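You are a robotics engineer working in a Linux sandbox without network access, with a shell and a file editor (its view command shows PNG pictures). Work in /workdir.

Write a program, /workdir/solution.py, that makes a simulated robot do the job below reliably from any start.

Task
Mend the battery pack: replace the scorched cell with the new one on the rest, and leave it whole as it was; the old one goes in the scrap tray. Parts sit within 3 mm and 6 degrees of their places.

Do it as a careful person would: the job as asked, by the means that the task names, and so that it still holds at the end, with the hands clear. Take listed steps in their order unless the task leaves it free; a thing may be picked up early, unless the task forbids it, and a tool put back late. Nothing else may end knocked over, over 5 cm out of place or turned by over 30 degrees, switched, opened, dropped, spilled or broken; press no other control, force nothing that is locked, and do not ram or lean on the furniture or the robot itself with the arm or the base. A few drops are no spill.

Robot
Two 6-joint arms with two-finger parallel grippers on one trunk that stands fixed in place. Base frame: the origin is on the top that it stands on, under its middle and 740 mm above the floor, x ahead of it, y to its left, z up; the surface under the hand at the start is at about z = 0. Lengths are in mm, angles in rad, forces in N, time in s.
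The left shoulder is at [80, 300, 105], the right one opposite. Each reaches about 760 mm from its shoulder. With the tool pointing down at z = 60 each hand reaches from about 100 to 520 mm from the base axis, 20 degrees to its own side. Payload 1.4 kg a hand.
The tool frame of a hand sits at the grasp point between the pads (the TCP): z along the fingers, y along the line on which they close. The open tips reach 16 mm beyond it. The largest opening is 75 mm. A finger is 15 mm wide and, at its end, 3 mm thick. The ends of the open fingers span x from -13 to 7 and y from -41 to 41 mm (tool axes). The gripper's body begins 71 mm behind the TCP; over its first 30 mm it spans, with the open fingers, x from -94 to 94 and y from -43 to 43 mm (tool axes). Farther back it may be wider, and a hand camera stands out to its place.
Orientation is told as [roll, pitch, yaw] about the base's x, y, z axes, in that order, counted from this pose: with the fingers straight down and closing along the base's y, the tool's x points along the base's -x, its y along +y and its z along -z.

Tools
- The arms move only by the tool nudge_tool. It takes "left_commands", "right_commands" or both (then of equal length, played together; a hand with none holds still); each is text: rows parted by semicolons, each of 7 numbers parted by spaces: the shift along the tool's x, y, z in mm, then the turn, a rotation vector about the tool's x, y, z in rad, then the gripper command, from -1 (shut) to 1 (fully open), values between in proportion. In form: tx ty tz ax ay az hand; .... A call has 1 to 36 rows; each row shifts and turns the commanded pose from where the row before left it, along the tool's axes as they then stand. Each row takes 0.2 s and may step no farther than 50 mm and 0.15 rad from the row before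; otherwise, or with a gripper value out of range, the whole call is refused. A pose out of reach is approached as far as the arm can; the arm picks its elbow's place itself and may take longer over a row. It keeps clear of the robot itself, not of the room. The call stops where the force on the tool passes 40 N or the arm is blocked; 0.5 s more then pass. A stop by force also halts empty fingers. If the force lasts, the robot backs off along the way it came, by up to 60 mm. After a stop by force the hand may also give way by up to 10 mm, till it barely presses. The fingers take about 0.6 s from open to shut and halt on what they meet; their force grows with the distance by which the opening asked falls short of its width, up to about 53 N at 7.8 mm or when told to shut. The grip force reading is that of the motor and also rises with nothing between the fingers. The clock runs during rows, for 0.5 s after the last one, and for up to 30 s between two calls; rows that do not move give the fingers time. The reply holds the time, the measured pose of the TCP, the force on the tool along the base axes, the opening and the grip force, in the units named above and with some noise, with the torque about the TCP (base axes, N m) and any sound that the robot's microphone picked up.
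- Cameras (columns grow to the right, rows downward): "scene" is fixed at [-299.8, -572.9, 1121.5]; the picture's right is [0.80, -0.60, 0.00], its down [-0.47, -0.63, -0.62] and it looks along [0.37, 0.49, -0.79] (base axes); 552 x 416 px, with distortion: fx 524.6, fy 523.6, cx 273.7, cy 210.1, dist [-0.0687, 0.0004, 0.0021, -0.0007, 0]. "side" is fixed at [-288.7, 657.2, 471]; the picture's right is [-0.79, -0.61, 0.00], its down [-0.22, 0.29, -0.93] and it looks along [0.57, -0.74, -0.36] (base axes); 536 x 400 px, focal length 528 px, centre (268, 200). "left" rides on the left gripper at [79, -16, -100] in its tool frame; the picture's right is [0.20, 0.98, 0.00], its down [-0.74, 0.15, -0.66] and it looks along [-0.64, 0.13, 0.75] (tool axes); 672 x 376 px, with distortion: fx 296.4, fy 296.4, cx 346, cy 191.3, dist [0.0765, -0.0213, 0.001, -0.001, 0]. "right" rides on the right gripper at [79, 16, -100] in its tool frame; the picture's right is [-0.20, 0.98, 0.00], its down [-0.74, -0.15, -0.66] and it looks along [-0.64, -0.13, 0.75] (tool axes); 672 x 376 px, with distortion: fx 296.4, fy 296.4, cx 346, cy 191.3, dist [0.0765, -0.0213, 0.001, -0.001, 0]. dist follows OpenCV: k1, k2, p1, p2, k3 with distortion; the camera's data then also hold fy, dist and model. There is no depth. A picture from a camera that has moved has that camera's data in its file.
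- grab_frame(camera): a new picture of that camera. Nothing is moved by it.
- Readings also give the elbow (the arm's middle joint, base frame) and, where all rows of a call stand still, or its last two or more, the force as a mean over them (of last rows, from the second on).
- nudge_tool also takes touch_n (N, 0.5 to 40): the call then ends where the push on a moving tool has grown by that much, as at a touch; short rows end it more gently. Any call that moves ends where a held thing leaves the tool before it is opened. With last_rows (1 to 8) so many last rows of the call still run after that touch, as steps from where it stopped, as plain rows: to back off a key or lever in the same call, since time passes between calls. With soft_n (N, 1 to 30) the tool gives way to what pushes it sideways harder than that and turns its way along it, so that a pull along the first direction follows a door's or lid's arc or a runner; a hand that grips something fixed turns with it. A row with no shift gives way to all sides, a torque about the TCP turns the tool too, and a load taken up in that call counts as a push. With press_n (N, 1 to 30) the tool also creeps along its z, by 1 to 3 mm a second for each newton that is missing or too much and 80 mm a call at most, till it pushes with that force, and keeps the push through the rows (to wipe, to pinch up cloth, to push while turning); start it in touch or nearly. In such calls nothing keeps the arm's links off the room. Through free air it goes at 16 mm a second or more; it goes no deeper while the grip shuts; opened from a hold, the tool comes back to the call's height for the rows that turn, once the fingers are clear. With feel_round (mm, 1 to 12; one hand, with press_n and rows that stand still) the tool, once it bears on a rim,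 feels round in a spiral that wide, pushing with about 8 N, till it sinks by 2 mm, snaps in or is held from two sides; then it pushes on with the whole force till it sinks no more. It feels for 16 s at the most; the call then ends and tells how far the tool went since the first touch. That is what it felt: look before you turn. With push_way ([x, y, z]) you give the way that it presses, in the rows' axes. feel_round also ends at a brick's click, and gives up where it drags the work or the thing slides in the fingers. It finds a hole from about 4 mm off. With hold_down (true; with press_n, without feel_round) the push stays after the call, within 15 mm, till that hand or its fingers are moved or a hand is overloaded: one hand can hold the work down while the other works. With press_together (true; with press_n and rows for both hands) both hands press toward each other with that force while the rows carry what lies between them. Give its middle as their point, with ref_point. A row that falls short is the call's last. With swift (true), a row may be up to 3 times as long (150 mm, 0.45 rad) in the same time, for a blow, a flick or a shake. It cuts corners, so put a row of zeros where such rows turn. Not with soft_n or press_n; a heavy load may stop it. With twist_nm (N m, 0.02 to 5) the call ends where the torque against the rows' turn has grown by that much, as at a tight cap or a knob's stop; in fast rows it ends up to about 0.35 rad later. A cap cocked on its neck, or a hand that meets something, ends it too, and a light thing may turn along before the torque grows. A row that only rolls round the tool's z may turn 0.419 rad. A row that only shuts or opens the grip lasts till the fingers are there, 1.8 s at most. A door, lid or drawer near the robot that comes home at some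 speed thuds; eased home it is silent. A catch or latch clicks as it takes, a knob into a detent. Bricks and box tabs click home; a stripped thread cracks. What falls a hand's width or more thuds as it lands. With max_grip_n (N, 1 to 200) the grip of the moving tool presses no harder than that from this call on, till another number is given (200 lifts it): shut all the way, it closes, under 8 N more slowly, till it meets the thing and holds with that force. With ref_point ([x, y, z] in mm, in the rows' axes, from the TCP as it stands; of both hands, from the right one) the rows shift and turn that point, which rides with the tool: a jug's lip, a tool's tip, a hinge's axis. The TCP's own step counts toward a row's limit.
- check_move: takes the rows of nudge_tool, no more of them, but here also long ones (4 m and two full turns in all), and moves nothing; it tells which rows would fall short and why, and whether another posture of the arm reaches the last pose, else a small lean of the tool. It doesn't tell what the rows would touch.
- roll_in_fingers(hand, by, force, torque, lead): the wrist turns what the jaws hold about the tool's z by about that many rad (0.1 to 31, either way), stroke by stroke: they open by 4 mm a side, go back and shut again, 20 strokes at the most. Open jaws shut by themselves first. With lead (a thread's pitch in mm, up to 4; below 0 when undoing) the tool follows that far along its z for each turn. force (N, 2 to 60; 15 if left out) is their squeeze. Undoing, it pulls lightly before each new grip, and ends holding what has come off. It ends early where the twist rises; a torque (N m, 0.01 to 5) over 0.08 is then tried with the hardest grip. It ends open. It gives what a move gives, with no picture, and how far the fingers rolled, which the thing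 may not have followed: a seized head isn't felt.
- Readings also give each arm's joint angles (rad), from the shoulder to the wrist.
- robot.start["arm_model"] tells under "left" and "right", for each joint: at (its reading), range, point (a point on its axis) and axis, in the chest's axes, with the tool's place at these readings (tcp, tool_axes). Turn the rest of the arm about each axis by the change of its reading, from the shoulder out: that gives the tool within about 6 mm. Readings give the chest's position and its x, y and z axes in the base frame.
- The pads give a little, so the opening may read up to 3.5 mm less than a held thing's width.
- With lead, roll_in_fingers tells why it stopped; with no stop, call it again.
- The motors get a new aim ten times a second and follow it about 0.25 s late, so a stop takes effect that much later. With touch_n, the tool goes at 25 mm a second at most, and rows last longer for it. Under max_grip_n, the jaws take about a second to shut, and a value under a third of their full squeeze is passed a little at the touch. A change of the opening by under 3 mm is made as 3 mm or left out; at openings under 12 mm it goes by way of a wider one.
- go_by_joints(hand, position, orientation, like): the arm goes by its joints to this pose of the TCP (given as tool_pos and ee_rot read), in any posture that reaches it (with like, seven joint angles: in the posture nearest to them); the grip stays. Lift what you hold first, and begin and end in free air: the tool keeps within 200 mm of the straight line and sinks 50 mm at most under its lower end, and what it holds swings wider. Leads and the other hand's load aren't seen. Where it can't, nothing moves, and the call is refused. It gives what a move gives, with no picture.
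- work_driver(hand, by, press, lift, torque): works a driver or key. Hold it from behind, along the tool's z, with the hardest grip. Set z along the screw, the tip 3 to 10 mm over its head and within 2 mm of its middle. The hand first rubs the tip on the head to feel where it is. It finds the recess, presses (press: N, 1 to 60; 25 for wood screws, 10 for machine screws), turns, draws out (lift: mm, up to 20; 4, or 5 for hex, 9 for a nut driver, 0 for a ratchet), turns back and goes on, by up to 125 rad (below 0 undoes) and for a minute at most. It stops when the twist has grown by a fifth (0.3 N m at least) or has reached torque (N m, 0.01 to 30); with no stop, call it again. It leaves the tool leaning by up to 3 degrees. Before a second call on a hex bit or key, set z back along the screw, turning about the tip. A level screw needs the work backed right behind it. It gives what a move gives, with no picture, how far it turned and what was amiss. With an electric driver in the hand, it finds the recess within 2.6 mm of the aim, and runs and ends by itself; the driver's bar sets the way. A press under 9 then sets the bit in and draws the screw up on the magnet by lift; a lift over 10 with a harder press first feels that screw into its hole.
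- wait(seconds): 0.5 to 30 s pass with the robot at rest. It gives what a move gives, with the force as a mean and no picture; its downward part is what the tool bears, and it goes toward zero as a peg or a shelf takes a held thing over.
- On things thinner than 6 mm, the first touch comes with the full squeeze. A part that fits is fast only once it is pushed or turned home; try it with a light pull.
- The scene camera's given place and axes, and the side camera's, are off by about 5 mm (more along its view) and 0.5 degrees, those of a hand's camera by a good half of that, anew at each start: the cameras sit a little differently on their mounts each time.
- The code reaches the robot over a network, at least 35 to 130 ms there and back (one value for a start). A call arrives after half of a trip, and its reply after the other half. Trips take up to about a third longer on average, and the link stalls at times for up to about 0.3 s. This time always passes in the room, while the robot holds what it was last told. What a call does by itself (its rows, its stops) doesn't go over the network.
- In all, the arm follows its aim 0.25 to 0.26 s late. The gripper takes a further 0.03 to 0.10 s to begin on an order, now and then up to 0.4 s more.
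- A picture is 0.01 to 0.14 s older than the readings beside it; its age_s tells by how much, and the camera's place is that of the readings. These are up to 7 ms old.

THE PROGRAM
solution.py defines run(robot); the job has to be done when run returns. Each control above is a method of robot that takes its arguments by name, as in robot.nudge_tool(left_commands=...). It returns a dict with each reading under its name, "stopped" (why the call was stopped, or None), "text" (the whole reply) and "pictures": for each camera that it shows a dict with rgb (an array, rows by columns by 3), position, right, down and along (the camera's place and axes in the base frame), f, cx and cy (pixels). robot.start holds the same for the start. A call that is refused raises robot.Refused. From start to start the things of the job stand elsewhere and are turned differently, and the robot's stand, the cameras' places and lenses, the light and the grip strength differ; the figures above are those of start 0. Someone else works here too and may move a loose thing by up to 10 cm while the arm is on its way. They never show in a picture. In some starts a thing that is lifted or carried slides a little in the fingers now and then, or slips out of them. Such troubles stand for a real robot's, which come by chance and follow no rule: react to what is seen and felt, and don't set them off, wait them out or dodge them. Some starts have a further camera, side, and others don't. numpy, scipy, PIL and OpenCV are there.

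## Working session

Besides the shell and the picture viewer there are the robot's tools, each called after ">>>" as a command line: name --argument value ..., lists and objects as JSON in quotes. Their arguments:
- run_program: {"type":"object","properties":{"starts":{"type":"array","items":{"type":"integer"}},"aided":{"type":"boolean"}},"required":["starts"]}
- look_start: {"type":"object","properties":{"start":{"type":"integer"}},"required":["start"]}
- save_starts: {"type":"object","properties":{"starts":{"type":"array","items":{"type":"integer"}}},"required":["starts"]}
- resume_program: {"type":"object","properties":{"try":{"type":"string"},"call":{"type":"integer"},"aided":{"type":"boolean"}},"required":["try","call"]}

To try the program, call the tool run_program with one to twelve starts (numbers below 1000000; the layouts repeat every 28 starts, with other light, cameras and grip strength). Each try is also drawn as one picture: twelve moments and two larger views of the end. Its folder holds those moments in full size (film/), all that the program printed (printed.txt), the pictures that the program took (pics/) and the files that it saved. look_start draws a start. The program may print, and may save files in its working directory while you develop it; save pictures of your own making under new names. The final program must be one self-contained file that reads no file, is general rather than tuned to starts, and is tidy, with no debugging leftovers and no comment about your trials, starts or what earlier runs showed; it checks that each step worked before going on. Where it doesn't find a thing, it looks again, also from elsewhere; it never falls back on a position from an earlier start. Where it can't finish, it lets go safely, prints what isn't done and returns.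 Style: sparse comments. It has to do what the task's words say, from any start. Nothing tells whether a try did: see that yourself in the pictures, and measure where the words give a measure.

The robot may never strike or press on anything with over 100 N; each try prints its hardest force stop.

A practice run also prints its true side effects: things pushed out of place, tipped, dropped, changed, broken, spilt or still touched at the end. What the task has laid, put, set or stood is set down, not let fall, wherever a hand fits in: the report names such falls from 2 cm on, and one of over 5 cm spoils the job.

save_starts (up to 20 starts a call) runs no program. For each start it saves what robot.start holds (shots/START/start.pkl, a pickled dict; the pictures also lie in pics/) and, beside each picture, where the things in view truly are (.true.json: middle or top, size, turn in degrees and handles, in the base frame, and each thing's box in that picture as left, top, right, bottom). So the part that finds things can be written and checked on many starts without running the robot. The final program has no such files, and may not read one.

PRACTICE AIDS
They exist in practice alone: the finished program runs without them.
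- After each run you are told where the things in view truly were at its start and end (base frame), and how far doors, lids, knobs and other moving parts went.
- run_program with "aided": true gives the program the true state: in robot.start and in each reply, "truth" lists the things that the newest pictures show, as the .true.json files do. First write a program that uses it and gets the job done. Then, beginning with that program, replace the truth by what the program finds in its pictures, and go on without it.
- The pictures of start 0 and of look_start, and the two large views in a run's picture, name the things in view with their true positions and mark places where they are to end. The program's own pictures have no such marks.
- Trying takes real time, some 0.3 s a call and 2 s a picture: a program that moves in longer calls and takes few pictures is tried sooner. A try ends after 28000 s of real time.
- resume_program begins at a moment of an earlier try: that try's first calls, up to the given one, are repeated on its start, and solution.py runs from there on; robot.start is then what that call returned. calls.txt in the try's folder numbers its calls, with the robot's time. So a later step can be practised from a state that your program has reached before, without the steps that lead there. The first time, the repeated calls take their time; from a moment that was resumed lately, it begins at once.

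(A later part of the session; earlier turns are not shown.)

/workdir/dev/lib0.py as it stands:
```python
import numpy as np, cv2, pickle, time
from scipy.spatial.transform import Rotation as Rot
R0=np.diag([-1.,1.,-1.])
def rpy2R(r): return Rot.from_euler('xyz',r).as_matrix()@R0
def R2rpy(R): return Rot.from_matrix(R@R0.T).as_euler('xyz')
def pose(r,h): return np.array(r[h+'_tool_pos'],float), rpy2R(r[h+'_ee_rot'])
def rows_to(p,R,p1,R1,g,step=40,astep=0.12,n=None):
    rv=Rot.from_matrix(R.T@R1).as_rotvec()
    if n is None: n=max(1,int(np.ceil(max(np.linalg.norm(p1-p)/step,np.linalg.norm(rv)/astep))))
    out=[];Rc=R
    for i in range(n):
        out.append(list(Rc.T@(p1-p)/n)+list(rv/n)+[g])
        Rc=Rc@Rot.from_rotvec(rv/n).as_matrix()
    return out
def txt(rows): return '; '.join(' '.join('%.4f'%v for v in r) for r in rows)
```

View /workdir/v/a.png

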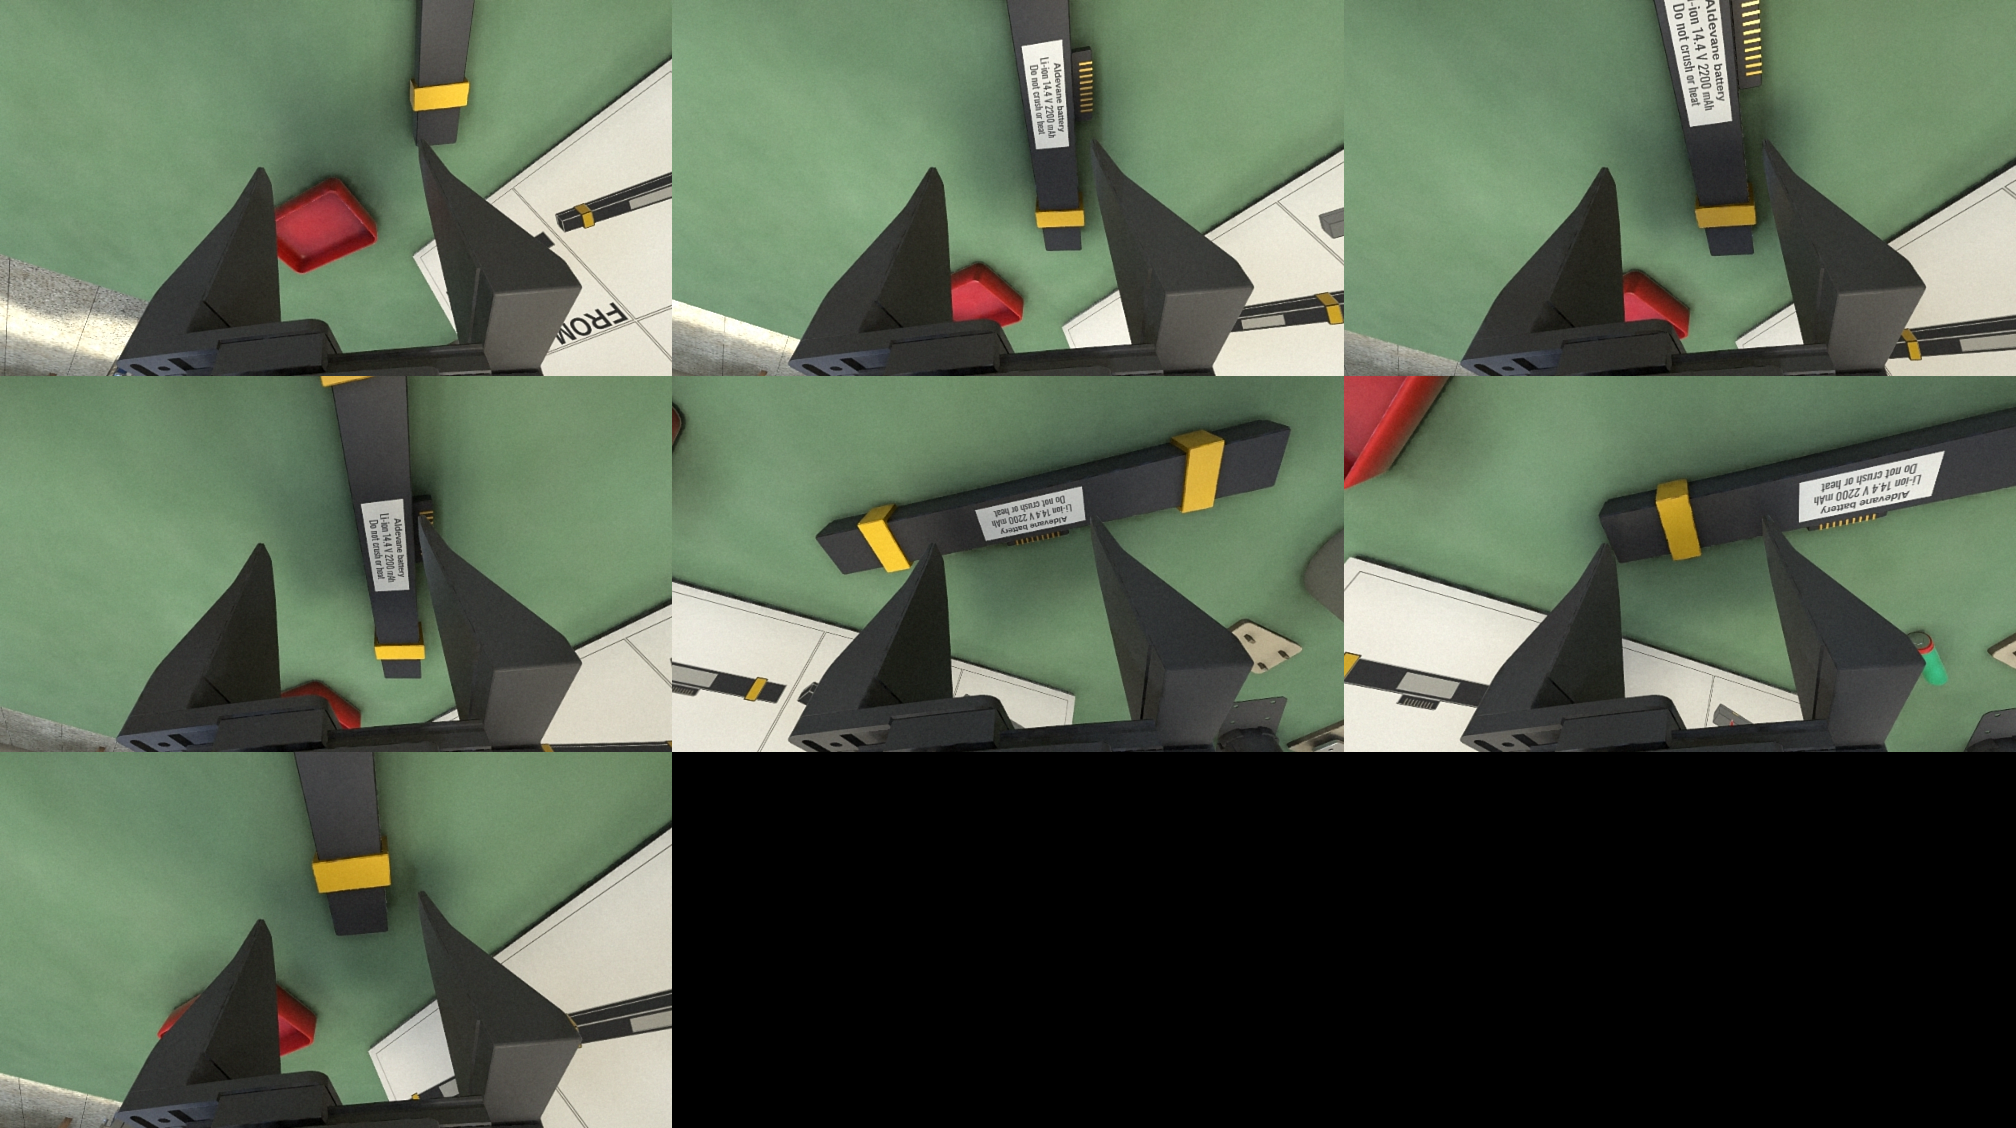

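```bash
cd /workdir; cat > dev/k1.py <<'EOF'
import sys; sys.path.insert(0,'dev')
from lib0 import *
np.set_printoptions(precision=3,suppress=True,linewidth=200)
log=pickle.load(open('runs/003_start3/log.pkl','rb'))
def fk(m,q):
    p=np.array(m['tcp']);R=np.array(m['tool_axes']).T
    for j in range(6,-1,-1):
        if j==2: continue
        Rj=Rot.from_rotvec(np.array(m['axis'][j])*(q[j]-m['at'][j])).as_matrix()
        c=np.array(m['point'][j]); p=c+Rj@(p-c); R=Rj@R
    return p+[0,0,105],R
m=log[0]['arm_model']['right']
for r in log:
    if 'right_tool_pos' in r:
        p,R=fk(m,r['right_joint angles']); p1,R1=pose(r,'right')
        print(np.array(r['right_joint angles']),p-p1,Rot.from_matrix(R@R1.T).as_rotvec())
# zero-pose geometry
for s in (0,3,21):
  d=pickle.load(open(f'shots/{s}/start.pkl','rb'))
  for h in ('left','right'):
    m=d['arm_model'][h]; q0=[0,0,0,np.pi/2,0,np.pi/2,0]
    P=[np.array(x) for x in m['point']]+[np.array(m['tcp'])];A=[np.array(x) for x in m['axis']];R=np.array(m['tool_axes']).T
    for j in range(6,-1,-1):
        if j==2: continue
        Rj=Rot.from_rotvec(A[j]*(q0[j]-m['at'][j])).as_matrix()
        for k in range(j+1,8):
            P[k]=P[j]+Rj@(P[k]-P[j])
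            if k<7:A[k]=Rj@A[k]
        R=Rj@R
    print(s,h,np.array(P).round(1).tolist(),np.array(A).round(3).tolist(),R.round(3).tolist())
print(log[-1]['text'][:600]); print(log[-1]['taken']); print(log[-1]['truth']); print(log[-2].keys()); print(log[-2]['truth'])
EOF
python3 dev/k1.py
```

```text
[0.009 0.431 0.    1.286 1.415 1.55  0.016] [ 0.039 -0.259 -0.11 ] [ 0.    -0.001 -0.002]
[0.01  0.431 0.    1.286 1.415 1.548 0.016] [ 0.028  0.113 -0.101] [ 0.    -0.    -0.001]
[0.01  0.431 0.    1.286 1.415 1.548 0.016] [ 0.028  0.113 -0.101] [ 0.    -0.    -0.001]
[0.01  0.431 0.    1.286 1.415 1.548 0.016] [-0.072 -0.087 -0.201] [ 0.     0.002 -0.001]
[0.009 0.431 0.    1.286 1.415 1.548 0.016] [-0.164 -0.027 -0.301] [ 0.     0.002 -0.002]
[0.01  0.431 0.    1.286 1.415 1.548 0.016] [-0.172  0.013 -0.301] [ 0.     0.002 -0.001]
[0.01  0.431 0.    1.292 1.415 1.548 0.016] [ 0.123 -0.4   -0.254] [-0.    -0.    -0.001]
[0.01  0.431 0.    1.304 1.415 1.548 0.016] [ 0.09  -0.026 -0.134] [-0.    -0.    -0.001]
[0.01  0.431 0.    1.307 1.417 1.548 0.016] [ 0.048 -0.038  0.145] [-0.     0.002 -0.001]
[0.01  0.429 0.    1.307 1.417 1.548 0.016] [ 0.41  -0.038  0.774] [-0.    -0.002 -0.001]
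[0.01  0.429 0.    1.309 1.419 1.548 0.016] [-0.411 -0.248  0.16 ] [-0.     0.002 -0.001]
[0.01  0.429 0.    1.309 1.419 1.548 0.016] [-0.211 -0.248 -0.04 ] [ 0.002 -0.    -0.001]
[0.009 0.429 0.    1.309 1.419 1.548 0.016] [-0.204 -0.081 -0.14 ] [ 0.002  0.002 -0.002]
[0.01  0.428 0.    1.306 1.421 1.548 0.016] [-0.348 -0.046 -0.219] [-0.    -0.    -0.001]
[0.01  0.428 0.    1.293 1.429 1.548 0.016] [0.577 0.063 0.115] [ 0.001 -0.001 -0.001]
[0.305 0.234 0.    1.442 1.454 1.55  0.279] [-0.133 -0.158 -0.403] [-0.001  0.002 -0.002]
[0.63  0.082 0.    1.787 1.306 1.56  0.646] [ 0.056  0.516 -0.063] [0.    0.    0.002]
[0.553 0.208 0.    1.799 1.164 1.562 0.613] [0.121 0.271 0.014] [ 0.    -0.001 -0.001]
[ 0.724 -0.035  0.     2.04   1.145  1.562  0.759] [-0.006  0.561  0.408] [ 0.003  0.    -0.   ]
[ 0.846  0.049  0.     1.888  1.182  1.567 -0.627] [-0.268 -0.237 -0.017] [-0.     0.002 -0.002]
[ 0.641  0.34   0.     1.644  1.152  1.571 -0.857] [-0.105 -0.132  0.138] [ 0. -0.  0.]
[0.459 0.401 0.    1.545 1.161 1.573 0.469] [-0.422 -0.436 -0.129] [-0.     0.001 -0.   ]
0 left [[60.0, 300.0, -40.9], [80.0, 300.0, 0.0], [80.0, 300.0, 0.0], [80.0, 300.0, 264.0], [325.0, 299.9, 324.1], [399.0, 299.9, 363.6], [434.3, 300.0, 324.1], [565.3, 300.0, 280.1]] [[0.0, 0.0, -1.0], [0.0, 1.0, 0.0], [0.0, 0.0, 0.0], [0.0, 1.0, -0.0], [0.0, 1.0, 0.0], [-0.0, 0.0, 1.0], [-1.0, -0.0, -0.0]] [[0.0, -0.0, 1.0], [0.0, 1.0, 0.0], [-1.0, 0.0, 0.0]]
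0 right [[60.0, -300.0, -40.9], [80.0, -300.0, 0.0], [80.0, -300.0, 0.0], [80.0, -300.0, 264.0], [324.9, -300.0, 324.1], [399.0, -300.1, 363.6], [434.2, -300.0, 324.1], [565.3, -300.1, 280.2]] [[0.0, 0.0, 1.0], [-0.0, 1.0, 0.0], [0.0, 0.0, 0.0], [-0.0, 1.0, 0.0], [-0.0, 1.0, -0.0], [0.0, 0.0, -1.0], [1.0, -0.0, 0.0]] [[0.0, 0.0, 1.0], [0.0, 1.0, -0.0], [-1.0, -0.0, 0.0]]
3 left [[60.0, 300.0, -40.9], [80.0, 300.0, 0.0], [80.0, 300.0, 0.0], [79.9, 300.0, 264.0], [325.0, 299.9, 324.0], [399.0, 300.0, 363.5], [434.2, 300.0, 324.0], [565.2, 299.9, 280.0]] [[0.0, 0.0, -1.0], [-0.0, 1.0, 0.0], [0.0, 0.0, 0.0], [-0.0, 1.0, 0.0], [-0.0, 1.0, -0.0], [0.0, 0.0, 1.0], [-1.0, 0.0, -0.0]] [[0.0, 0.0, 1.0], [-0.0, 1.0, -0.0], [-1.0, -0.0, 0.0]]
3 right [[60.0, -300.0, -40.9], [80.0, -300.0, -0.0], [80.0, -300.0, -0.0], [80.1, -300.0, 264.0], [325.0, -299.9, 324.0], [399.0, -300.0, 363.5], [434.3, -300.0, 324.0], [565.3, -300.0, 279.9]] [[0.0, 0.0, 1.0], [-0.0, 1.0, 0.0], [0.0, 0.0, 0.0], [-0.0, 1.0, -0.0], [-0.0, 1.0, -0.0], [-0.0, -0.0, -1.0], [1.0, 0.0, -0.0]] [[-0.0, -0.0, 1.0], [0.0, 1.0, 0.0], [-1.0, 0.0, -0.0]]
21 left [[60.0, 300.0, -40.9], [80.0, 300.0, 0.0], [80.0, 300.0, 0.0], [80.0, 300.0, 264.0], [325.0, 300.0, 324.0], [399.0, 300.0, 363.5], [434.3, 300.0, 324.1], [565.3, 300.0, 280.0]] [[0.0, 0.0, -1.0], [-0.0, 1.0, 0.0], [0.0, 0.0, 0.0], [-0.0, 1.0, 0.0], [-0.0, 1.0, 0.0], [0.0, 0.0, 1.0], [-1.0, -0.0, 0.0]] [[-0.0, -0.0, 1.0], [0.0, 1.0, 0.0], [-1.0, -0.0, -0.0]]
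21 right [[60.0, -300.0, -40.9], [80.0, -299.9, 0.0], [80.0, -299.9, 0.0], [80.1, -300.0, 264.0], [325.1, -300.0, 324.1], [399.1, -300.0, 363.6], [434.4, -300.0, 324.0], [565.3, -300.0, 280.0]] [[0.0, 0.0, 1.0], [0.0, 1.0, 0.0], [0.0, 0.0, 0.0], [0.0, 1.0, -0.0], [0.0, 1.0, -0.0], [-0.0, -0.0, -1.0], [1.0, 0.0, -0.0]] [[-0.0, 0.0, 1.0], [0.0, 1.0, 0.0], [-1.0, 0.0, -0.0]]
taken

[{'name': 'battery shell', 'centre': [251.0, -122.0, 8.0], 'size': [296.0, 47.0, 16.0], 'yaw': -3.0, 'tilt': 0, 'foot_top_z': [0.0, 16.0]}, {'name': 'cell', 'centre': [179.0, 66.0, 9.0], 'size': [65.0, 18.0, 18.0], 'yaw': -69.0, 'tilt': 0, 'foot_top_z': [0.0, 18.0]}, {'name': 'battery lid', 'centre': [250.0, -128.0, 15.0], 'size': [296.0, 34.0, 19.0], 'yaw': -3.0, 'tilt': 0, 'foot_top_z': [6.0, 25.0]}, {'name': 'lid clip', 'centre': [146.0, -122.0, 15.0], 'size': [18.0, 41.0, 26.0], 'yaw': -3.0, 'tilt': 0, 'foot_top_z': [2.0, 28.0]}, {'name': 'lid clip', 'centre': [354.0, -134.0, 15.0], 'size': [18.0, 41.0, 26.0], 'yaw': -3.0, 'tilt': 0, 'foot_top_z': [2.0, 28.0]}, {'name': 'scrap tray', 'top': [494.0, -271.0, 4.0], 'size': [110.0, 80.0], 'yaw': -65.0}, {'name': 'scrap tray', 'centre': [494.0, -271.0, 14.0], 'size': [120.0, 90.0, 28.0], 'yaw': -65.0, 'tilt': 0, 'foot_top_z': [0.0, 28.0]}, {'name': 'leaflet', 'centre': [483.0, 53.0, 133.0], 'size': [420.0, 193.0, 265.0], 'yaw': -44.0, 'tilt': 0, 'foot_top_z': [0.0, 265.0]}, {'name': 'rest', 'centre': [78.0, 92.0, 7.0], 'size': [80.0, 50.0, 14.0], 'yaw': -45.0, 'tilt': 0, 'foot_top_z': [0.0, 14.0]}]
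dict_keys(['stopped', 'text', 't', 'left_tool_pos', 'left_ee_rot', 'left_force', 'left_wrist_torque', 'left_gripper_width', 'left_grasp_force', 'left_joint angles', 'left_elbow', 'right_tool_pos', 'right_ee_rot', 'right_force', 'right_wrist_torque', 'right_gripper_width', 'right_grasp_force', 'right_joint angles', 'right_elbow', "right joints allow a turn about the tool's z of", 'chest position', 'chest axes', 'truth', 'pictures'])
[{'name': 'battery shell', 'centre': [251.0, -122.0, 8.0], 'size': [296.0, 47.0, 16.0], 'yaw': -3.0, 'tilt': 0, 'foot_top_z': [0.0, 16.0]}, {'name': 'cell', 'centre': [179.0, 66.0, 9.0], 'size': [65.0, 18.0, 18.0], 'yaw': -69.0, 'tilt': 0, 'foot_top_z': [0.0, 18.0]}, {'name': 'battery lid', 'centre': [250.0, -128.0, 15.0], 'size': [296.0, 34.0, 19.0], 'yaw': -3.0, 'tilt': 0, 'foot_top_z': [6.0, 25.0]}, {'name': 'lid clip', 'centre': [146.0, -122.0, 15.0], 'size': [18.0, 41.0, 26.0], 'yaw': -3.0, 'tilt': 0, 'foot_top_z': [2.0, 28.0]}, {'name': 'lid clip', 'centre': [354.0, -134.0, 15.0], 'size': [18.0, 41.0, 26.0], 'yaw': -3.0, 'tilt': 0, 'foot_top_z': [2.0, 28.0]}, {'name': 'scrap tray', 'top': [494.0, -271.0, 4.0], 'size': [110.0, 80.0], 'yaw': -65.0}, {'name': 'scrap tray', 'centre': [494.0, -271.0, 14.0], 'size': [120.0, 90.0, 28.0], 'yaw': -65.0, 'tilt': 0, 'foot_top_z': [0.0, 28.0]}, {'name': 'leaflet', 'centre': [483.0, 53.0, 133.0], 'size': [420.0, 193.0, 265.0], 'yaw': -44.0, 'tilt': 0, 'foot_top_z': [0.0, 265.0]}, {'name': 'rest', 'centre': [78.0, 92.0, 7.0], 'size': [80.0, 50.0, 14.0], 'yaw': -45.0, 'tilt': 0, 'foot_top_z': [0.0, 14.0]}]
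```

```bash
cd /workdir; python3 -c "
import cv2,glob,numpy as np
for f in sorted(glob.glob('runs/003_start3/film/*')): print(f,cv2.imread(f).shape)
print(cv2.imread('runs/003_start3/film.png').shape)
"
```

```text
runs/003_start3/film/00_0s.png (400, 640, 3)
runs/003_start3/film/01_6s.png (400, 640, 3)
runs/003_start3/film/02_6s.png (400, 640, 3)
runs/003_start3/film/03_11s.png (400, 640, 3)
runs/003_start3/film/04_11s.png (400, 640, 3)
runs/003_start3/film/05_16s.png (400, 640, 3)
runs/003_start3/film/06_16s.png (400, 640, 3)
runs/003_start3/film/07_21s.png (400, 640, 3)
runs/003_start3/film/08_21s.png (400, 640, 3)
runs/003_start3/film/09_26s.png (400, 640, 3)
runs/003_start3/film/10_26s.png (400, 640, 3)
runs/003_start3/film/11_27s.png (400, 640, 3)
(1000, 1280, 3)
```

View /workdir/runs/003_start3/film.png

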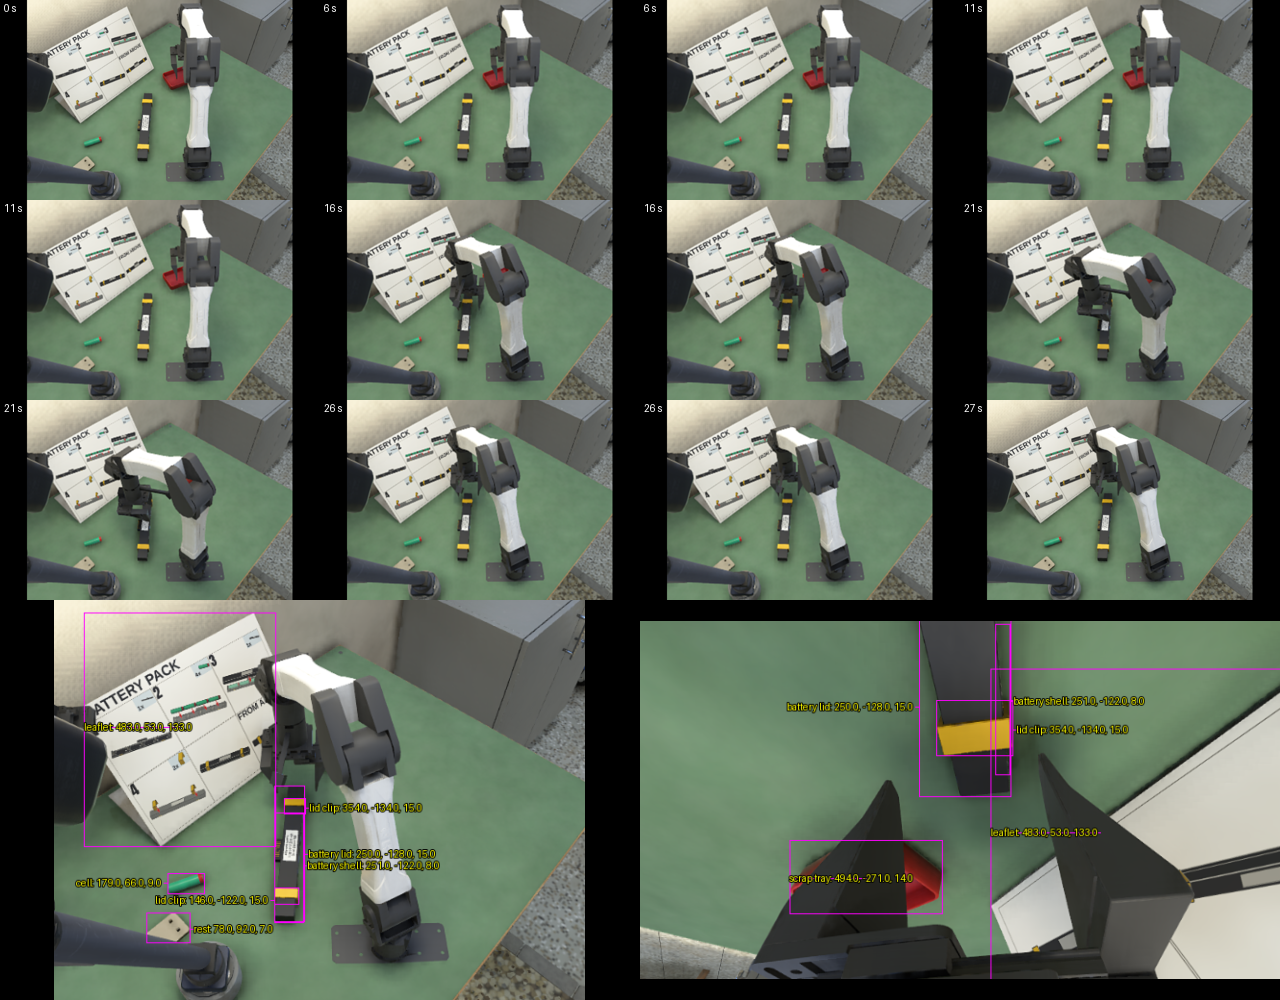

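```bash
cd /workdir; cat > dev/kin.py <<'EOF'
import numpy as np, cv2, pickle, time
from scipy.spatial.transform import Rotation as Rot
R0=np.diag([-1.,1.,-1.])
RT=np.array([[0,0,1.],[0,1,0],[-1,0,0]])
SIDE={'left':1,'right':-1}
def rx(a): c,s=np.cos(a),np.sin(a); return np.array([[1,0,0],[0,c,-s],[0,s,c]])
def ry(a): c,s=np.cos(a),np.sin(a); return np.array([[c,0,s],[0,1,0],[-s,0,c]])
def rz(a): c,s=np.cos(a),np.sin(a); return np.array([[c,-s,0],[s,c,0],[0,0,1]])
def rexp(v): return cv2.Rodrigues(np.asarray(v,float))[0]
def rlog(R): return Rot.from_matrix(R).as_rotvec()
def rpy2R(r): return rz(r[2])@ry(r[1])@rx(r[0])@R0
def R2rpy(R): return Rot.from_matrix(R@R0.T).as_euler('xyz')
def wrap(a): return (a+np.pi)%(2*np.pi)-np.pi
def pose(r,h): return np.array(r[h+'_tool_pos'],float), rpy2R(r[h+'_ee_rot'])
def canon(h,q):
    s=SIDE[h]; return np.array([-s*q[0],q[1],q[3]-np.pi/2,q[4],s*(q[5]-np.pi/2),-s*q[6]])
def fk(h,a,full=False):
    R1=rz(a[0]); p1=np.array([60,300.*SIDE[h],105]); p2=p1+R1@[20,0,0]
    R2=R1@ry(a[1]); p3=p2+R2@[0,0,264]
    R3=R2@ry(a[2]); p4=p3+R3@[245,0,60]
    R4=R3@ry(a[3]); p5=p4+R4@[74,0,0]
    R5=R4@rz(a[4]); R6=R5@rx(a[5])
    p=p5+R6@[166.3,0,-44]; R=R6@RT
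    if not full: return p,R
    P=np.array([p1,p2,p3,p4,p5,p5]); A=np.array([[0,0,1],R1[:,1],R1[:,1],R1[:,1],R4[:,2],R5[:,0]])
    J=np.vstack([np.cross(A,p-P).T,A.T])
    return p,R,P,A,J
def ik(h,p,R):
    w=p-R@[44,0,166.3]-[60,300.*SIDE[h],105]
    a1=np.arctan2(w[1],w[0])
    M=rz(-a1)@R@RT.T
    a5=np.arcsin(np.clip(M[1,0],-1,1)); pit=np.arctan2(-M[2,0],M[0,0]); a6=np.arctan2(-M[1,2],M[1,1])
    x=np.hypot(w[0],w[1])-20-74*np.cos(pit); z=w[2]+74*np.sin(pit)
    L1,L2=264,np.hypot(245,60); d=np.hypot(x,z)
    c=(L1*L1+d*d-L2*L2)/(2*L1*d)
    if abs(c)>1: return None
    a2=np.arctan2(x,z)-np.arccos(c)
    a3=np.arctan2(-(z-L1*np.cos(a2)),x-L1*np.sin(a2))+np.arctan2(60,245)-a2
    return np.array([a1,a2,a3,wrap(pit-a2-a3),a5,a6])
def rows_to(p,R,p1,R1,g,step=40,astep=0.12,n=None):
    rv=rlog(R.T@R1)
    if n is None: n=max(1,int(np.ceil(max(np.linalg.norm(p1-p)/step,np.linalg.norm(rv)/astep))))
    out=[];Rc=R
    for i in range(n):
        out.append(list(Rc.T@(p1-p)/n)+list(rv/n)+[g])
        Rc=Rc@rexp(rv/n)
    return out
def txt(rows): return '; '.join(' '.join('%.5f'%v for v in r) for r in rows)
EOF
cat dev/kin.py > solution.py; cat >> solution.py <<'EOF'
def run(robot):
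    r=robot.start
    log=[dict(r=r)]
    rng=np.random.default_rng(0)
    C=np.array([217,-20,25.]); u=np.array([np.cos(np.radians(-35)),np.sin(np.radians(-35)),0])
    for h in ('right','left'):
        p,R=pose(r,h); home=(p,R)
        def go(p1,R1,pic=True,g=1):
            nonlocal p,R,r
            r=robot.nudge_tool(**{h+'_commands':txt(rows_to(p,R,p1,R1,g)+[[0]*6+[g]]*4)}); p,R=p1,R1
            e=dict(h=h,r=r,cmd=(p,R))
            if pic: e['pic']=robot.grab_frame(camera=h)['pictures'][h]
            log.append(e); print(h,p,r['stopped'],r[h+'_tool_pos'])
        go(np.array([280,200*SIDE[h],150.]),R0,False)
        n=0
        while n<24:
            t=C+u*rng.uniform(-90,90)+[rng.uniform(-15,15),rng.uniform(-15,15),rng.uniform(50,130)]
            az=np.arctan2(t[1]-300*SIDE[h],t[0]-60)
            R1=rz(az)@rpy2R([rng.uniform(-.2,.2),rng.uniform(-.35,.1),0])@rz(rng.uniform(-1.3,1.3))
            a=ik(h,t,R1)
            if a is None or abs(a[3])>1.45 or a[2]>1.3: continue
            go(t,R1); n+=1
        for g in (0.5,0.1,-0.3,-0.6,-1): go(p,R,True,g)
        go(np.array([280,200*SIDE[h],150.]),R0,False)
        go(*home,False)
    pickle.dump(log,open('log.pkl','wb'))
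EOF
python3 -c "
import sys; sys.path.insert(0,'dev')
from kin import *
for s in (0,3,21):
  d=pickle.load(open(f'shots/{s}/start.pkl','rb'))
  for h in SIDE:
    a=canon(h,d[h+'_joint angles']); p,R=pose(d,h); print(fk(h,a)[0]-p, ik(h,p,R)-a)
"
```

```text
[-0.10004115  0.00648371 -0.34934479] [-0.00023041 -0.00023249 -0.00118543  0.00070031  0.00076269 -0.00123302]
[ 0.12693024  0.22879134 -0.19008644] [-0.00092981 -0.00130957  0.001019   -0.00047572  0.00025182  0.00107389]
[-0.36871265 -0.2696146  -0.59068068] [ 0.00030829  0.00070536 -0.00259573  0.00090404  0.00190008 -0.00144034]
[ 0.08199963 -0.28061329 -0.13612833] [ 9.26825511e-04  1.05135151e-03 -1.84502769e-03  2.07373400e-03
  8.19246577e-05 -1.07039814e-03]
[ 0.20891106  0.03459174 -0.11111934] [-0.0001356  -0.0005758   0.00043953  0.00041127 -0.000171    0.0008611 ]
[-0.04910001 -0.10618175 -0.52651562] [ 7.46324176e-04  7.98327949e-04 -2.97970561e-03  1.34462734e-03
 -4.73663872e-04 -5.04649120e-05]
```

>>> run_program --starts '[1]'

```text
start 1: the program ran to its end; ended at 191 s after 122 calls; force stops 0; side effects: none; picture: runs/004_start1/film.png
truly, at the start (base frame, mm): battery shell middle [221.0, -15.0, 8.0], turned -35.0 degrees; cell middle [72.0, 129.0, 9.0], turned 25.0 degrees; battery lid middle [217.0, -20.0, 15.0], turned -35.0 degrees; lid clip middle [132.0, 39.0, 15.0], turned -35.0 degrees; lid clip middle [303.0, -79.0, 15.0], turned -35.0 degrees; scrap tray top [286.0, -288.0, 4.0], turned -125.0 degrees; scrap tray middle [286.0, -288.0, 14.0], turned -125.0 degrees; rest middle [270.0, 260.0, 7.0], turned -90.0 degrees; leaflet middle [523.0, -34.0, 133.0], turned -89.0 degrees; orange keycap middle [231.0, 522.0, 12.0], turned -90.0 degrees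; switch plate middle [350.0, 580.0, 16.0], turned -90.0 degrees; thumb nut middle [290.0, 580.0, 12.0], turned 0.0 degrees; keycap board middle [265.0, 580.0, 7.0], turned -90.0 degrees; red keycap middle [173.0, 522.0, 12.0], turned -90.0 degrees; purple keycap middle [231.0, 580.0, 12.0], turned -90.0 degrees; blue keycap middle [173.0, 580.0, 12.0], turned -90.0 degrees
truly, at the end (base frame, mm): battery shell middle [221.0, -15.0, 8.0], turned -35.0 degrees; cell middle [72.0, 129.0, 9.0], turned 25.0 degrees; battery lid middle [217.0, -20.0, 15.0], turned -35.0 degrees; lid clip middle [132.0, 39.0, 15.0], turned -35.0 degrees; lid clip middle [303.0, -79.0, 15.0], turned -35.0 degrees; scrap tray top [286.0, -288.0, 4.0], turned -125.0 degrees; scrap tray middle [286.0, -288.0, 14.0], turned -125.0 degrees; rest middle [270.0, 260.0, 7.0], turned -90.0 degrees; leaflet middle [523.0, -34.0, 133.0], turned -89.0 degrees; orange keycap middle [231.0, 522.0, 12.0], turned -90.0 degrees; switch plate middle [350.0, 580.0, 16.0], turned -90.0 degrees; thumb nut middle [290.0, 580.0, 12.0], turned 0.0 degrees; keycap board middle [265.0, 580.0, 7.0], turned -90.0 degrees; red keycap middle [173.0, 522.0, 12.0], turned -90.0 degrees; purple keycap middle [231.0, 580.0, 12.0], turned -90.0 degrees; blue keycap middle [173.0, 580.0, 12.0], turned -90.0 degrees
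, 114.3]
right [152.40076493  45.30817355 122.18960227] None [151.4, 44.7, 114.3]
right [152.40076493  45.30817355 122.18960227] None [151.4, 44.7, 114.4]
right [ 280. -200.  150.] None [278.3, -201.2, 146.3]
right [ 398.5 -291.7  125.7] None [392.1, -291.5, 128.0]
left [280. 200. 150.] None [285.7, 196.2, 148.0]
left [174.37502516  14.54543343 151.99384745] None [174.9, 25.1, 150.5]
left [166.04993438   0.21118942 133.0704691 ] None [168.1, 1.8, 128.6]
left [225.29441557  -9.16266912 148.22591681] None [222.2, -11.0, 143.8]
left [275.40869425 -58.18475289  88.0834733 ] None [272.1, -52.5, 93.6]
left [211.3785934   -7.21696317  82.41963804] None [213.7, -5.1, 78.9]
left [230.01623739 -28.36012311 152.04153121] None [229.6, -26.2, 153.5]
left [236.8184323  -18.20778466  80.22163331] None [232.4, -19.0, 73.2]
left [298.27866218 -71.43912652 108.81027171] None [298.1, -69.4, 111.5]
left [268.61097959 -55.18480841 138.73113462] None [269.9, -54.6, 138.6]
left [211.48420306 -27.06688833  75.02405521] None [211.5, -25.6, 67.3]
left [225.14555706  -7.96449512 113.09176576] None [223.3, -8.5, 100.0]
left [258.58516632 -59.81807173 106.3104341 ] None [258.5, -58.9, 109.8]
left [215.49186825 -22.25767008 120.52206834] None [214.7, -21.6, 115.5]
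left [285.79950391 -81.18256749 106.33398396] None [286.3, -81.7, 113.2]
left [168.83869282  11.875384    90.24940483] None [168.0, 13.6, 87.5]
left [263.38588755 -55.29143101 101.23858318] None [265.0, -50.7, 103.5]
left [205.22892118 -11.45885618 115.97389263] None [209.1, -8.2, 114.1]
left [241.87411486 -47.86674417  94.71247752] None [240.0, -45.6, 94.6]
left [269.04037471 -61.05024558 130.69720849] None [270.4, -59.9, 135.6]
left [139.52634091  26.51946368  90.28882188] None [139.1, 27.4, 88.5]
left [193.4372086   -1.66160977 126.49638097] None [193.7, 1.2, 126.5]
left [217.72596892 -35.82911428  90.52219639] None [217.3, -33.8, 99.1]
left [257.59169939 -30.06337245  89.32501501] None [254.7, -21.8, 91.2]
left [192.84138033   3.79687649  82.58213427] None [200.5, -1.4, 82.0]
left [192.84138033   3.79687649  82.58213427] None [199.9, -0.4, 81.7]
left [192.84138033   3.79687649  82.58213427] None [199.7, -0.3, 81.5]
left [192.84138033   3.79687649  82.58213427] None [199.6, -0.1, 81.5]
left [192.84138033   3.79687649  82.58213427] None [199.4, 0.0, 81.4]
left [192.84138033   3.79687649  82.58213427] None [199.2, 0.4, 81.3]
left [280. 200. 150.] None [277.0, 196.0, 149.6]
left [399.3 291.8 119.2] None [399.6, 291.1, 122.7]
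```

```bash
cd /workdir; cat > dev/id1.py <<'EOF'
import sys; sys.path.insert(0,'dev')
from kin import *
np.set_printoptions(precision=3,suppress=True,linewidth=220)
log=pickle.load(open('runs/004_start1/log.pkl','rb'))
for h in ('right','left'):
    E=[];T=[];prev=None
    for e in log[1:]:
        if e['h']!=h: continue
        r=e['r']; a=ik(h,*pose(r,h)); aj=canon(h,r[h+'_joint angles']); ac=ik(h,*e['cmd'])
        J=fk(h,a,True)[4].copy(); J[:3]/=1000
        tau=J.T@np.r_[r[h+'_mean force'],r[h+'_wrist_torque']]
        E.append(ac-aj);T.append(tau)
        print(h[0],np.round((ac-aj)*1000).astype(int),np.round(tau,2),np.sign(aj-prev).astype(int) if prev is not None else '',aj.round(2)); prev=aj
    E=np.array(E);T=np.array(T)
    for j in range(6):
        c=np.polyfit(E[:,j],T[:,j],1); print(j,c,np.std(T[:,j]-np.polyval(c,E[:,j])))
EOF
python3 dev/id1.py
```

```text
r [  4 -24  24   9 -21  13] [-0.13 -0.2  -1.14 -0.81  0.02  0.  ]  [0.36 0.07 0.09 1.41 0.02 0.35]
r [ 11  12 -17 -15  23  -7] [ 0.08  0.46  1.49  1.04 -0.09 -0.  ] [ 1  1 -1 -1  1 -1] [0.87 0.35 0.05 1.25 0.1  0.19]
r [ 10 -28  15 -17 -21 -10] [ 0.09 -0.34 -1.47 -1.04 -0.03 -0.16] [ 1 -1  1 -1 -1 -1] [ 1.14  0.16  0.15  1.15 -0.09 -1.04]
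r [ -7  23 -24  20 -13  12] [-0.06  0.47  1.65  1.14  0.08 -0.04] [-1  1 -1  1 -1  1] [ 1.02  0.34 -0.07  1.27 -0.13  0.11]
r [  6   5 -24  21  20 -15] [-0.3   0.7   1.36  0.77 -0.07  0.07] [ 1 -1 -1  1  1 -1] [ 1.25  0.33 -0.21  1.37 -0.08 -0.37]
r [ -9 -35  19 -10 -20 -15] [ 0.47 -0.3  -1.46 -1.11  0.13 -0.12] [-1 -1  1 -1 -1 -1] [ 1.2   0.24 -0.06  1.36 -0.1  -0.89]
r [ -5 -29  19 -19 -22  17] [ 0.62 -0.26 -1.35 -0.97  0.16 -0.17] [-1 -1  1 -1 -1  1] [ 1.04  0.18  0.03  1.24 -0.19 -0.73]
r [ 11 -34  16 -19  20 -10] [-0.   -0.3  -1.38 -0.96 -0.14 -0.12] [ 1 -1  1 -1  1 -1] [ 1.19  0.09  0.38  0.88 -0.1  -0.91]
r [ -6   2 -10  21  23 -15] [0.11 0.46 1.06 0.57 0.02 0.15] [-1  1 -1  1  1 -1] [ 1.07  0.1   0.27  0.99  0.15 -0.99]
r [ -6  19 -18  18 -19  13] [ 0.32  0.62  1.67  1.06  0.18 -0.07] [-1  1 -1  1 -1  1] [ 0.92  0.21 -0.1   1.28  0.02  0.26]
r [ -5  16  14   3 -12  14] [ 0.28 -0.36 -0.18  0.06  0.17 -0.06] [-1  1 -1  1 -1  1] [ 0.67  0.25 -0.11  1.29  0.02  0.64]
r [  6   8  -9  19 -21  14] [ 0.21  0.5   1.49  1.05  0.09 -0.23] [ 1  1 -1  1 -1  1] [ 1.05  0.28 -0.19  1.43 -0.13  1.06]
r [ -7 -28  21 -22  24 -14] [-0.1  -0.33 -1.42 -0.96  0.17  0.27] [-1 -1  1 -1  1 -1] [0.62 0.07 0.13 1.16 0.22 1.01]
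r [  9  22  -9  16 -23 -16] [-0.2   0.09  0.74  0.61 -0.    0.1 ] [ 1  1 -1  1 -1 -1] [ 0.82  0.4  -0.12  1.33  0.14 -0.58]
r [  6 -32  14 -15 -20 -16] [-0.14 -0.35 -1.47 -1.06 -0.07 -0.14] [ 1 -1  1 -1 -1 -1] [ 1.13  0.26  0.16  1.1   0.11 -1.13]
r [ -7 -25  18 -19   8  11] [-0.2  -0.28 -1.38 -0.95 -0.01  0.11] [-1 -1  1 -1  1  1] [0.79 0.06 0.28 0.98 0.22 0.67]
r [  6  14 -14  14 -17 -15] [-0.18  0.67  1.75  1.11  0.05  0.15] [ 1  1 -1  1 -1 -1] [ 1.37  0.15 -0.02  1.2   0.03 -0.59]
r [ -9 -13  26 -25  23  11] [ 0.15 -0.35 -1.01 -0.58  0.08  0.07] [-1  1  1 -1 -1  1] [0.73 0.19 0.14 1.16 0.02 0.68]
r [  8  11  12   6 -19 -17] [-0.4   0.01  0.62  0.53 -0.03  0.16] [ 1  1 -1  1 -1 -1] [ 1.16  0.35 -0.02  1.28 -0.01 -1.04]
r [-10 -26  17 -25 -17  12] [ 0.16 -0.37 -1.48 -1.03  0.15  0.04] [-1 -1  1 -1 -1  1] [ 0.89  0.12  0.34  0.84 -0.03  0.36]
r [  4  19 -19  13  28 -17] [-0.1   0.54  1.63  1.08 -0.13  0.06] [ 1  1 -1  1  1 -1] [ 1.14  0.12  0.28  0.84  0.13 -0.32]
r [-11   2  -8  13 -20  13] [ 0.35  0.55  1.42  0.87  0.15 -0.16] [-1  1 -1  1 -1  1] [ 1.06  0.13  0.07  1.13 -0.04  0.86]
r [ -8 -22  16  13  -9   8] [ 0.01 -0.34 -1.24 -0.97  0.05  0.14] [-1 -1  1  1 -1  1] [ 0.76  0.05  0.09  1.15 -0.04  0.9 ]
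r [ 6 15 -9  8  8 -9] [-0.04  0.63  1.6   1.05 -0.05 -0.02] [ 1  1 -1  1 -1 -1] [ 1.24  0.49 -0.21  1.34 -0.05  0.17]
r [  4 -34  20 -21 -15   8] [-0.35 -0.47 -1.6  -1.15 -0.11  0.01] [ 1 -1  1 -1 -1  1] [ 1.28  0.26 -0.02  1.1  -0.05  0.42]
r [  4 -32  20 -21 -15   8] [-0.26 -0.53 -1.64 -1.15 -0.06  0.04] [ 0 -1  0  0  0  0] [ 1.28  0.26 -0.02  1.1  -0.05  0.42]
r [  4 -32  11 -16 -15   8] [-0.1  -0.35 -1.51 -1.17 -0.01  0.  ] [ 0  0  1 -1  0  0] [ 1.28  0.26 -0.01  1.09 -0.05  0.42]
r [  4 -32  11 -16 -15   8] [-0.14 -0.3  -1.22 -0.93 -0.04  0.01] [0 0 0 0 0 0] [ 1.28  0.26 -0.01  1.09 -0.05  0.42]
r [  3 -32  11 -16 -15   8] [-0.16 -0.22 -1.08 -0.84 -0.03  0.04] [1 0 0 0 0 0] [ 1.29  0.26 -0.01  1.09 -0.05  0.42]
r [  4 -32  11 -16 -15   8] [-0.18 -0.26 -1.26 -0.98 -0.02  0.04] [-1  0  0  0  0  0] [ 1.28  0.26 -0.01  1.09 -0.05  0.42]
r [-12  12 -25  15  24 -20] [ 0.09  0.36  1.05  0.5  -0.04 -0.02] [-1 -1  1  1  1 -1] [ 0.37  0.03  0.14  1.4  -0.02  0.38]
r [-13  23 -22  -4  28 -19] [0.07 0.57 1.55 1.1  0.01 0.09] [-1  1 -1  1  1 -1] [ 0.02  0.42 -0.26  1.43 -0.01  0.04]
0 [-16.02   -0.002] 0.19930561791642495
1 [15.974  0.167] 0.23472077171555858
2 [-74.085   0.112] 0.531666623929713
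3 [43.647 -0.011] 0.5951211023725481
4 [-1.565  0.012] 0.08799398326142648
5 [-2.656  0.005] 0.10665318790802644
l [ -4 -19  14  13  18 -15] [ 0.13 -0.33 -1.26 -0.82 -0.03  0.04]  [-0.36  0.06  0.1   1.4  -0.02 -0.35]
l [ -7  18 -27 -11 -16  15] [ 0.14  0.6   1.66  1.17  0.09 -0.22] [-1  1 -1 -1 -1  1] [-1.18  0.14 -0.02  1.34 -0.16  0.63]
l [ -5 -28  15 -19  -8  17] [ 0.18 -0.46 -1.58 -1.1   0.1   0.17] [-1 -1  1 -1  1  1] [-1.25  0.14  0.08  1.21 -0.15  0.93]
l [  9 -28  19 -21   5 -11] [ 0.19 -0.47 -1.62 -1.09 -0.1  -0.13] [ 1  1 -1 -1 -1 -1] [-0.89  0.15  0.06  1.1  -0.21 -0.92]
l [ -8  19  -3 -23  20  14] [ 0.34  0.43  1.34  1.15 -0.02 -0.15] [-1  1 -1  1  1  1] [-1.1   0.52 -0.29  1.14  0.07  0.45]
l [ -8 -26  19 -22  -6  18] [ 0.03 -0.51 -1.52 -0.98  0.11  0.04] [-1 -1  1 -1  0  1] [-1.22  0.19  0.23  0.92  0.07  0.68]
l [ -9  27 -28  21  19  -2] [ 0.5   0.57  1.48  1.05 -0.03 -0.16] [-1  1 -1  1  1  1] [-1.22  0.38 -0.31  1.36  0.12  0.68]
l [  7 -34  18 -21  15 -13] [-0.25 -0.43 -1.71 -1.29 -0.17 -0.08] [ 1  0  1 -1  1 -1] [-1.08  0.38 -0.01  1.06  0.12 -0.45]
l [-10  23 -26  20  15  16] [ 0.56  1.03  2.16  1.55  0.01 -0.18] [-1  1 -1  1  1  1] [-1.1   0.52 -0.34  1.07  0.17  0.42]
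l [  6   9 -12  12 -21 -16] [-0.35  0.91  1.7   1.27  0.02  0.07] [ 1  1 -1  1 -1 -1] [-0.98  0.57 -0.55  1.36 -0.1  -0.13]
l [ -9 -36  15 -18  17 -14] [ 0.37 -0.54 -1.93 -1.5   0.03 -0.15] [-1 -1  1 -1  1 -1] [-1.08  0.52 -0.18  1.29  0.08 -0.88]
l [ -5 -25 -20  16  20  16] [ 0.06  0.74  0.59 -0.04 -0.1  -0.07] [ 0 -1 -1  1  1  1] [-1.08  0.44 -0.2   1.32  0.13 -0.56]
l [  3  28 -27  22 -15  16] [-0.49  0.98  2.08  1.57  0.03  0.01] [ 1  1 -1 -1 -1  1] [-0.99  0.59 -0.46  1.3  -0.17 -0.12]
l [ -7 -32  24 -26  16  17] [-0.21 -0.48 -1.65 -1.24  0.03  0.08] [-1 -1  1 -1  1  1] [-1.26  0.4  -0.18  1.29  0.13  0.65]
l [  7  20  -9  11 -15 -13] [ 0.08  1.01  1.91  1.67 -0.01 -0.06] [ 1  1 -1  1 -1 -1] [-1.1   0.75 -0.74  1.39  0.13  0.18]
l [ -7 -21  13 -21  19 -13] [-0.1  -0.33 -1.49 -1.07  0.    0.07] [-1 -1  1 -1  1 -1] [-1.27  0.25  0.12  1.15  0.13 -0.09]
l [ -1  36 -48  30 -18 -16] [-0.39  0.92  2.02  1.59  0.08  0.16] [ 1  1 -1  1 -1 -1] [-0.97  0.67 -0.56  1.4  -0.11 -0.26]
l [ -9 -24  23 -27 -15  19] [ 0.35 -0.51 -1.55 -1.    0.23  0.09] [-1 -1  1 -1 -1  1] [-1.14  0.13  0.15  1.04 -0.17  0.96]
l [ -7  20 -25  17  20  17] [ 0.44  0.79  1.9   1.25 -0.02 -0.29] [-1  1 -1  1  1  1] [-1.21  0.35 -0.03  1.07  0.03  1.14]
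l [  5  19 -11   7 -17 -19] [-0.19  1.03  2.18  1.67 -0.01 -0.12] [ 1  1 -1  1 -1 -1] [-1.05  0.52 -0.46  1.29 -0.13  0.58]
l [ -9 -19  17 -22  22 -21] [-0.07 -0.36 -1.46 -0.94 -0.01  0.06] [-1 -1  1 -1  1 -1] [-1.37 -0.02  0.42  0.92  0.2  -0.2 ]
l [  7  21 -24  15 -21 -12] [-0.09  0.54  1.57  1.    0.03  0.14] [ 1  1 -1  1 -1 -1] [-1.16  0.06  0.18  1.    0.11 -0.37]
l [-11  16  18 -28  22   9] [ 0.25 -0.55 -0.27  0.14  0.13  0.01] [-1  1 -1 -1  1  1] [-1.3   0.26  0.09  0.97  0.2   0.73]
l [  6  16 -12 -22 -18 -18] [-0.11  0.39  1.21  0.9  -0.01  0.1 ] [ 1  1 -1 -1 -1 -1] [-1.06  0.3   0.04  0.95  0.12 -0.2 ]
l [ -9 -26  25   8 -14  18] [ 0.17 -0.33 -1.54 -1.17  0.15  0.15] [-1 -1  1 -1 -1  1] [-1.17  0.1   0.32  0.94 -0.18  1.23]
l [ -9 -24  20   8 -14  18] [ 0.24 -0.36 -1.58 -1.24  0.19  0.19] [ 0 -1  1  0  0  0] [-1.17  0.09  0.32  0.94 -0.18  1.23]
l [ -9 -24  20   8 -14  16] [ 0.24 -0.4  -1.52 -1.15  0.19  0.16] [0 0 0 0 0 1] [-1.17  0.09  0.32  0.94 -0.18  1.23]
l [ -9 -24  20   7 -14  14] [ 0.12 -0.2  -1.16 -0.95  0.07  0.1 ] [0 0 0 1 0 1] [-1.17  0.09  0.32  0.94 -0.18  1.23]
l [ -7 -23  18   7 -14  14] [ 0.13 -0.31 -1.2  -0.92  0.12  0.16] [-1 -1  1  0  0  0] [-1.17  0.09  0.32  0.94 -0.18  1.23]
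l [ -7 -23  18   7 -14  14] [ 0.22 -0.2  -1.09 -0.9   0.19  0.12] [0 0 0 0 0 0] [-1.17  0.09  0.32  0.94 -0.18  1.23]
l [ 13   9 -11   6  12  -6] [-0.26  0.39  1.5   0.83 -0.11  0.08] [ 1 -1 -1  1  1 -1] [-0.38  0.03  0.12  1.41 -0.01 -0.36]
l [  5  10   1   0 -10  22] [-0.03  0.63  1.6   1.03  0.03 -0.02] [ 1  1 -1 -1  1  1] [-0.02  0.43 -0.26  1.39 -0.01 -0.04]
0 [-22.925   0.   ] 0.20288728110385704
1 [21.275  0.228] 0.32430126694249917
2 [-69.676   0.107] 0.6797051510823983
3 [31.833  0.059] 1.0094742930344132
4 [-2.998  0.035] 0.07892585314546904
5 [0.371 0.01 ] 0.12979908111322802
```

```bash
cd /workdir; cat > dev/mont.py <<'EOF'
import cv2,numpy as np
def mont(ims,path,cols=3,scale=1,rgb=True,labels=None):
    ims=[(im[:,:,::-1] if rgb else im).copy() for im in ims]
    H=max(i.shape[0] for i in ims);W=max(i.shape[1] for i in ims)
    ims=[cv2.copyMakeBorder(i,0,H-i.shape[0],0,W-i.shape[1],0) for i in ims]
    if scale!=1: ims=[cv2.resize(i,None,fx=scale,fy=scale,interpolation=cv2.INTER_CUBIC if scale>1 else cv2.INTER_AREA) for i in ims]
    for k,i in enumerate(ims): cv2.putText(i,str(labels[k] if labels else k),(5,18),0,0.55,(0,0,255),2)
    while len(ims)%cols: ims.append(ims[0]*0)
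    cv2.imwrite(path,np.vstack([np.hstack(ims[i:i+cols]) for i in range(0,len(ims),cols)]))
EOF
python3 -c "
import sys; sys.path.insert(0,'dev')
from mont import *; import pickle
log=pickle.load(open('runs/004_start1/log.pkl','rb'))
P=[e['pic']['rgb'] for e in log if 'pic' in e]
mont([P[i] for i in (4,7,12,23,24,25,26,27,28,32,53,57)],'v/a.png',3)
"
```

```text
(no output)
```

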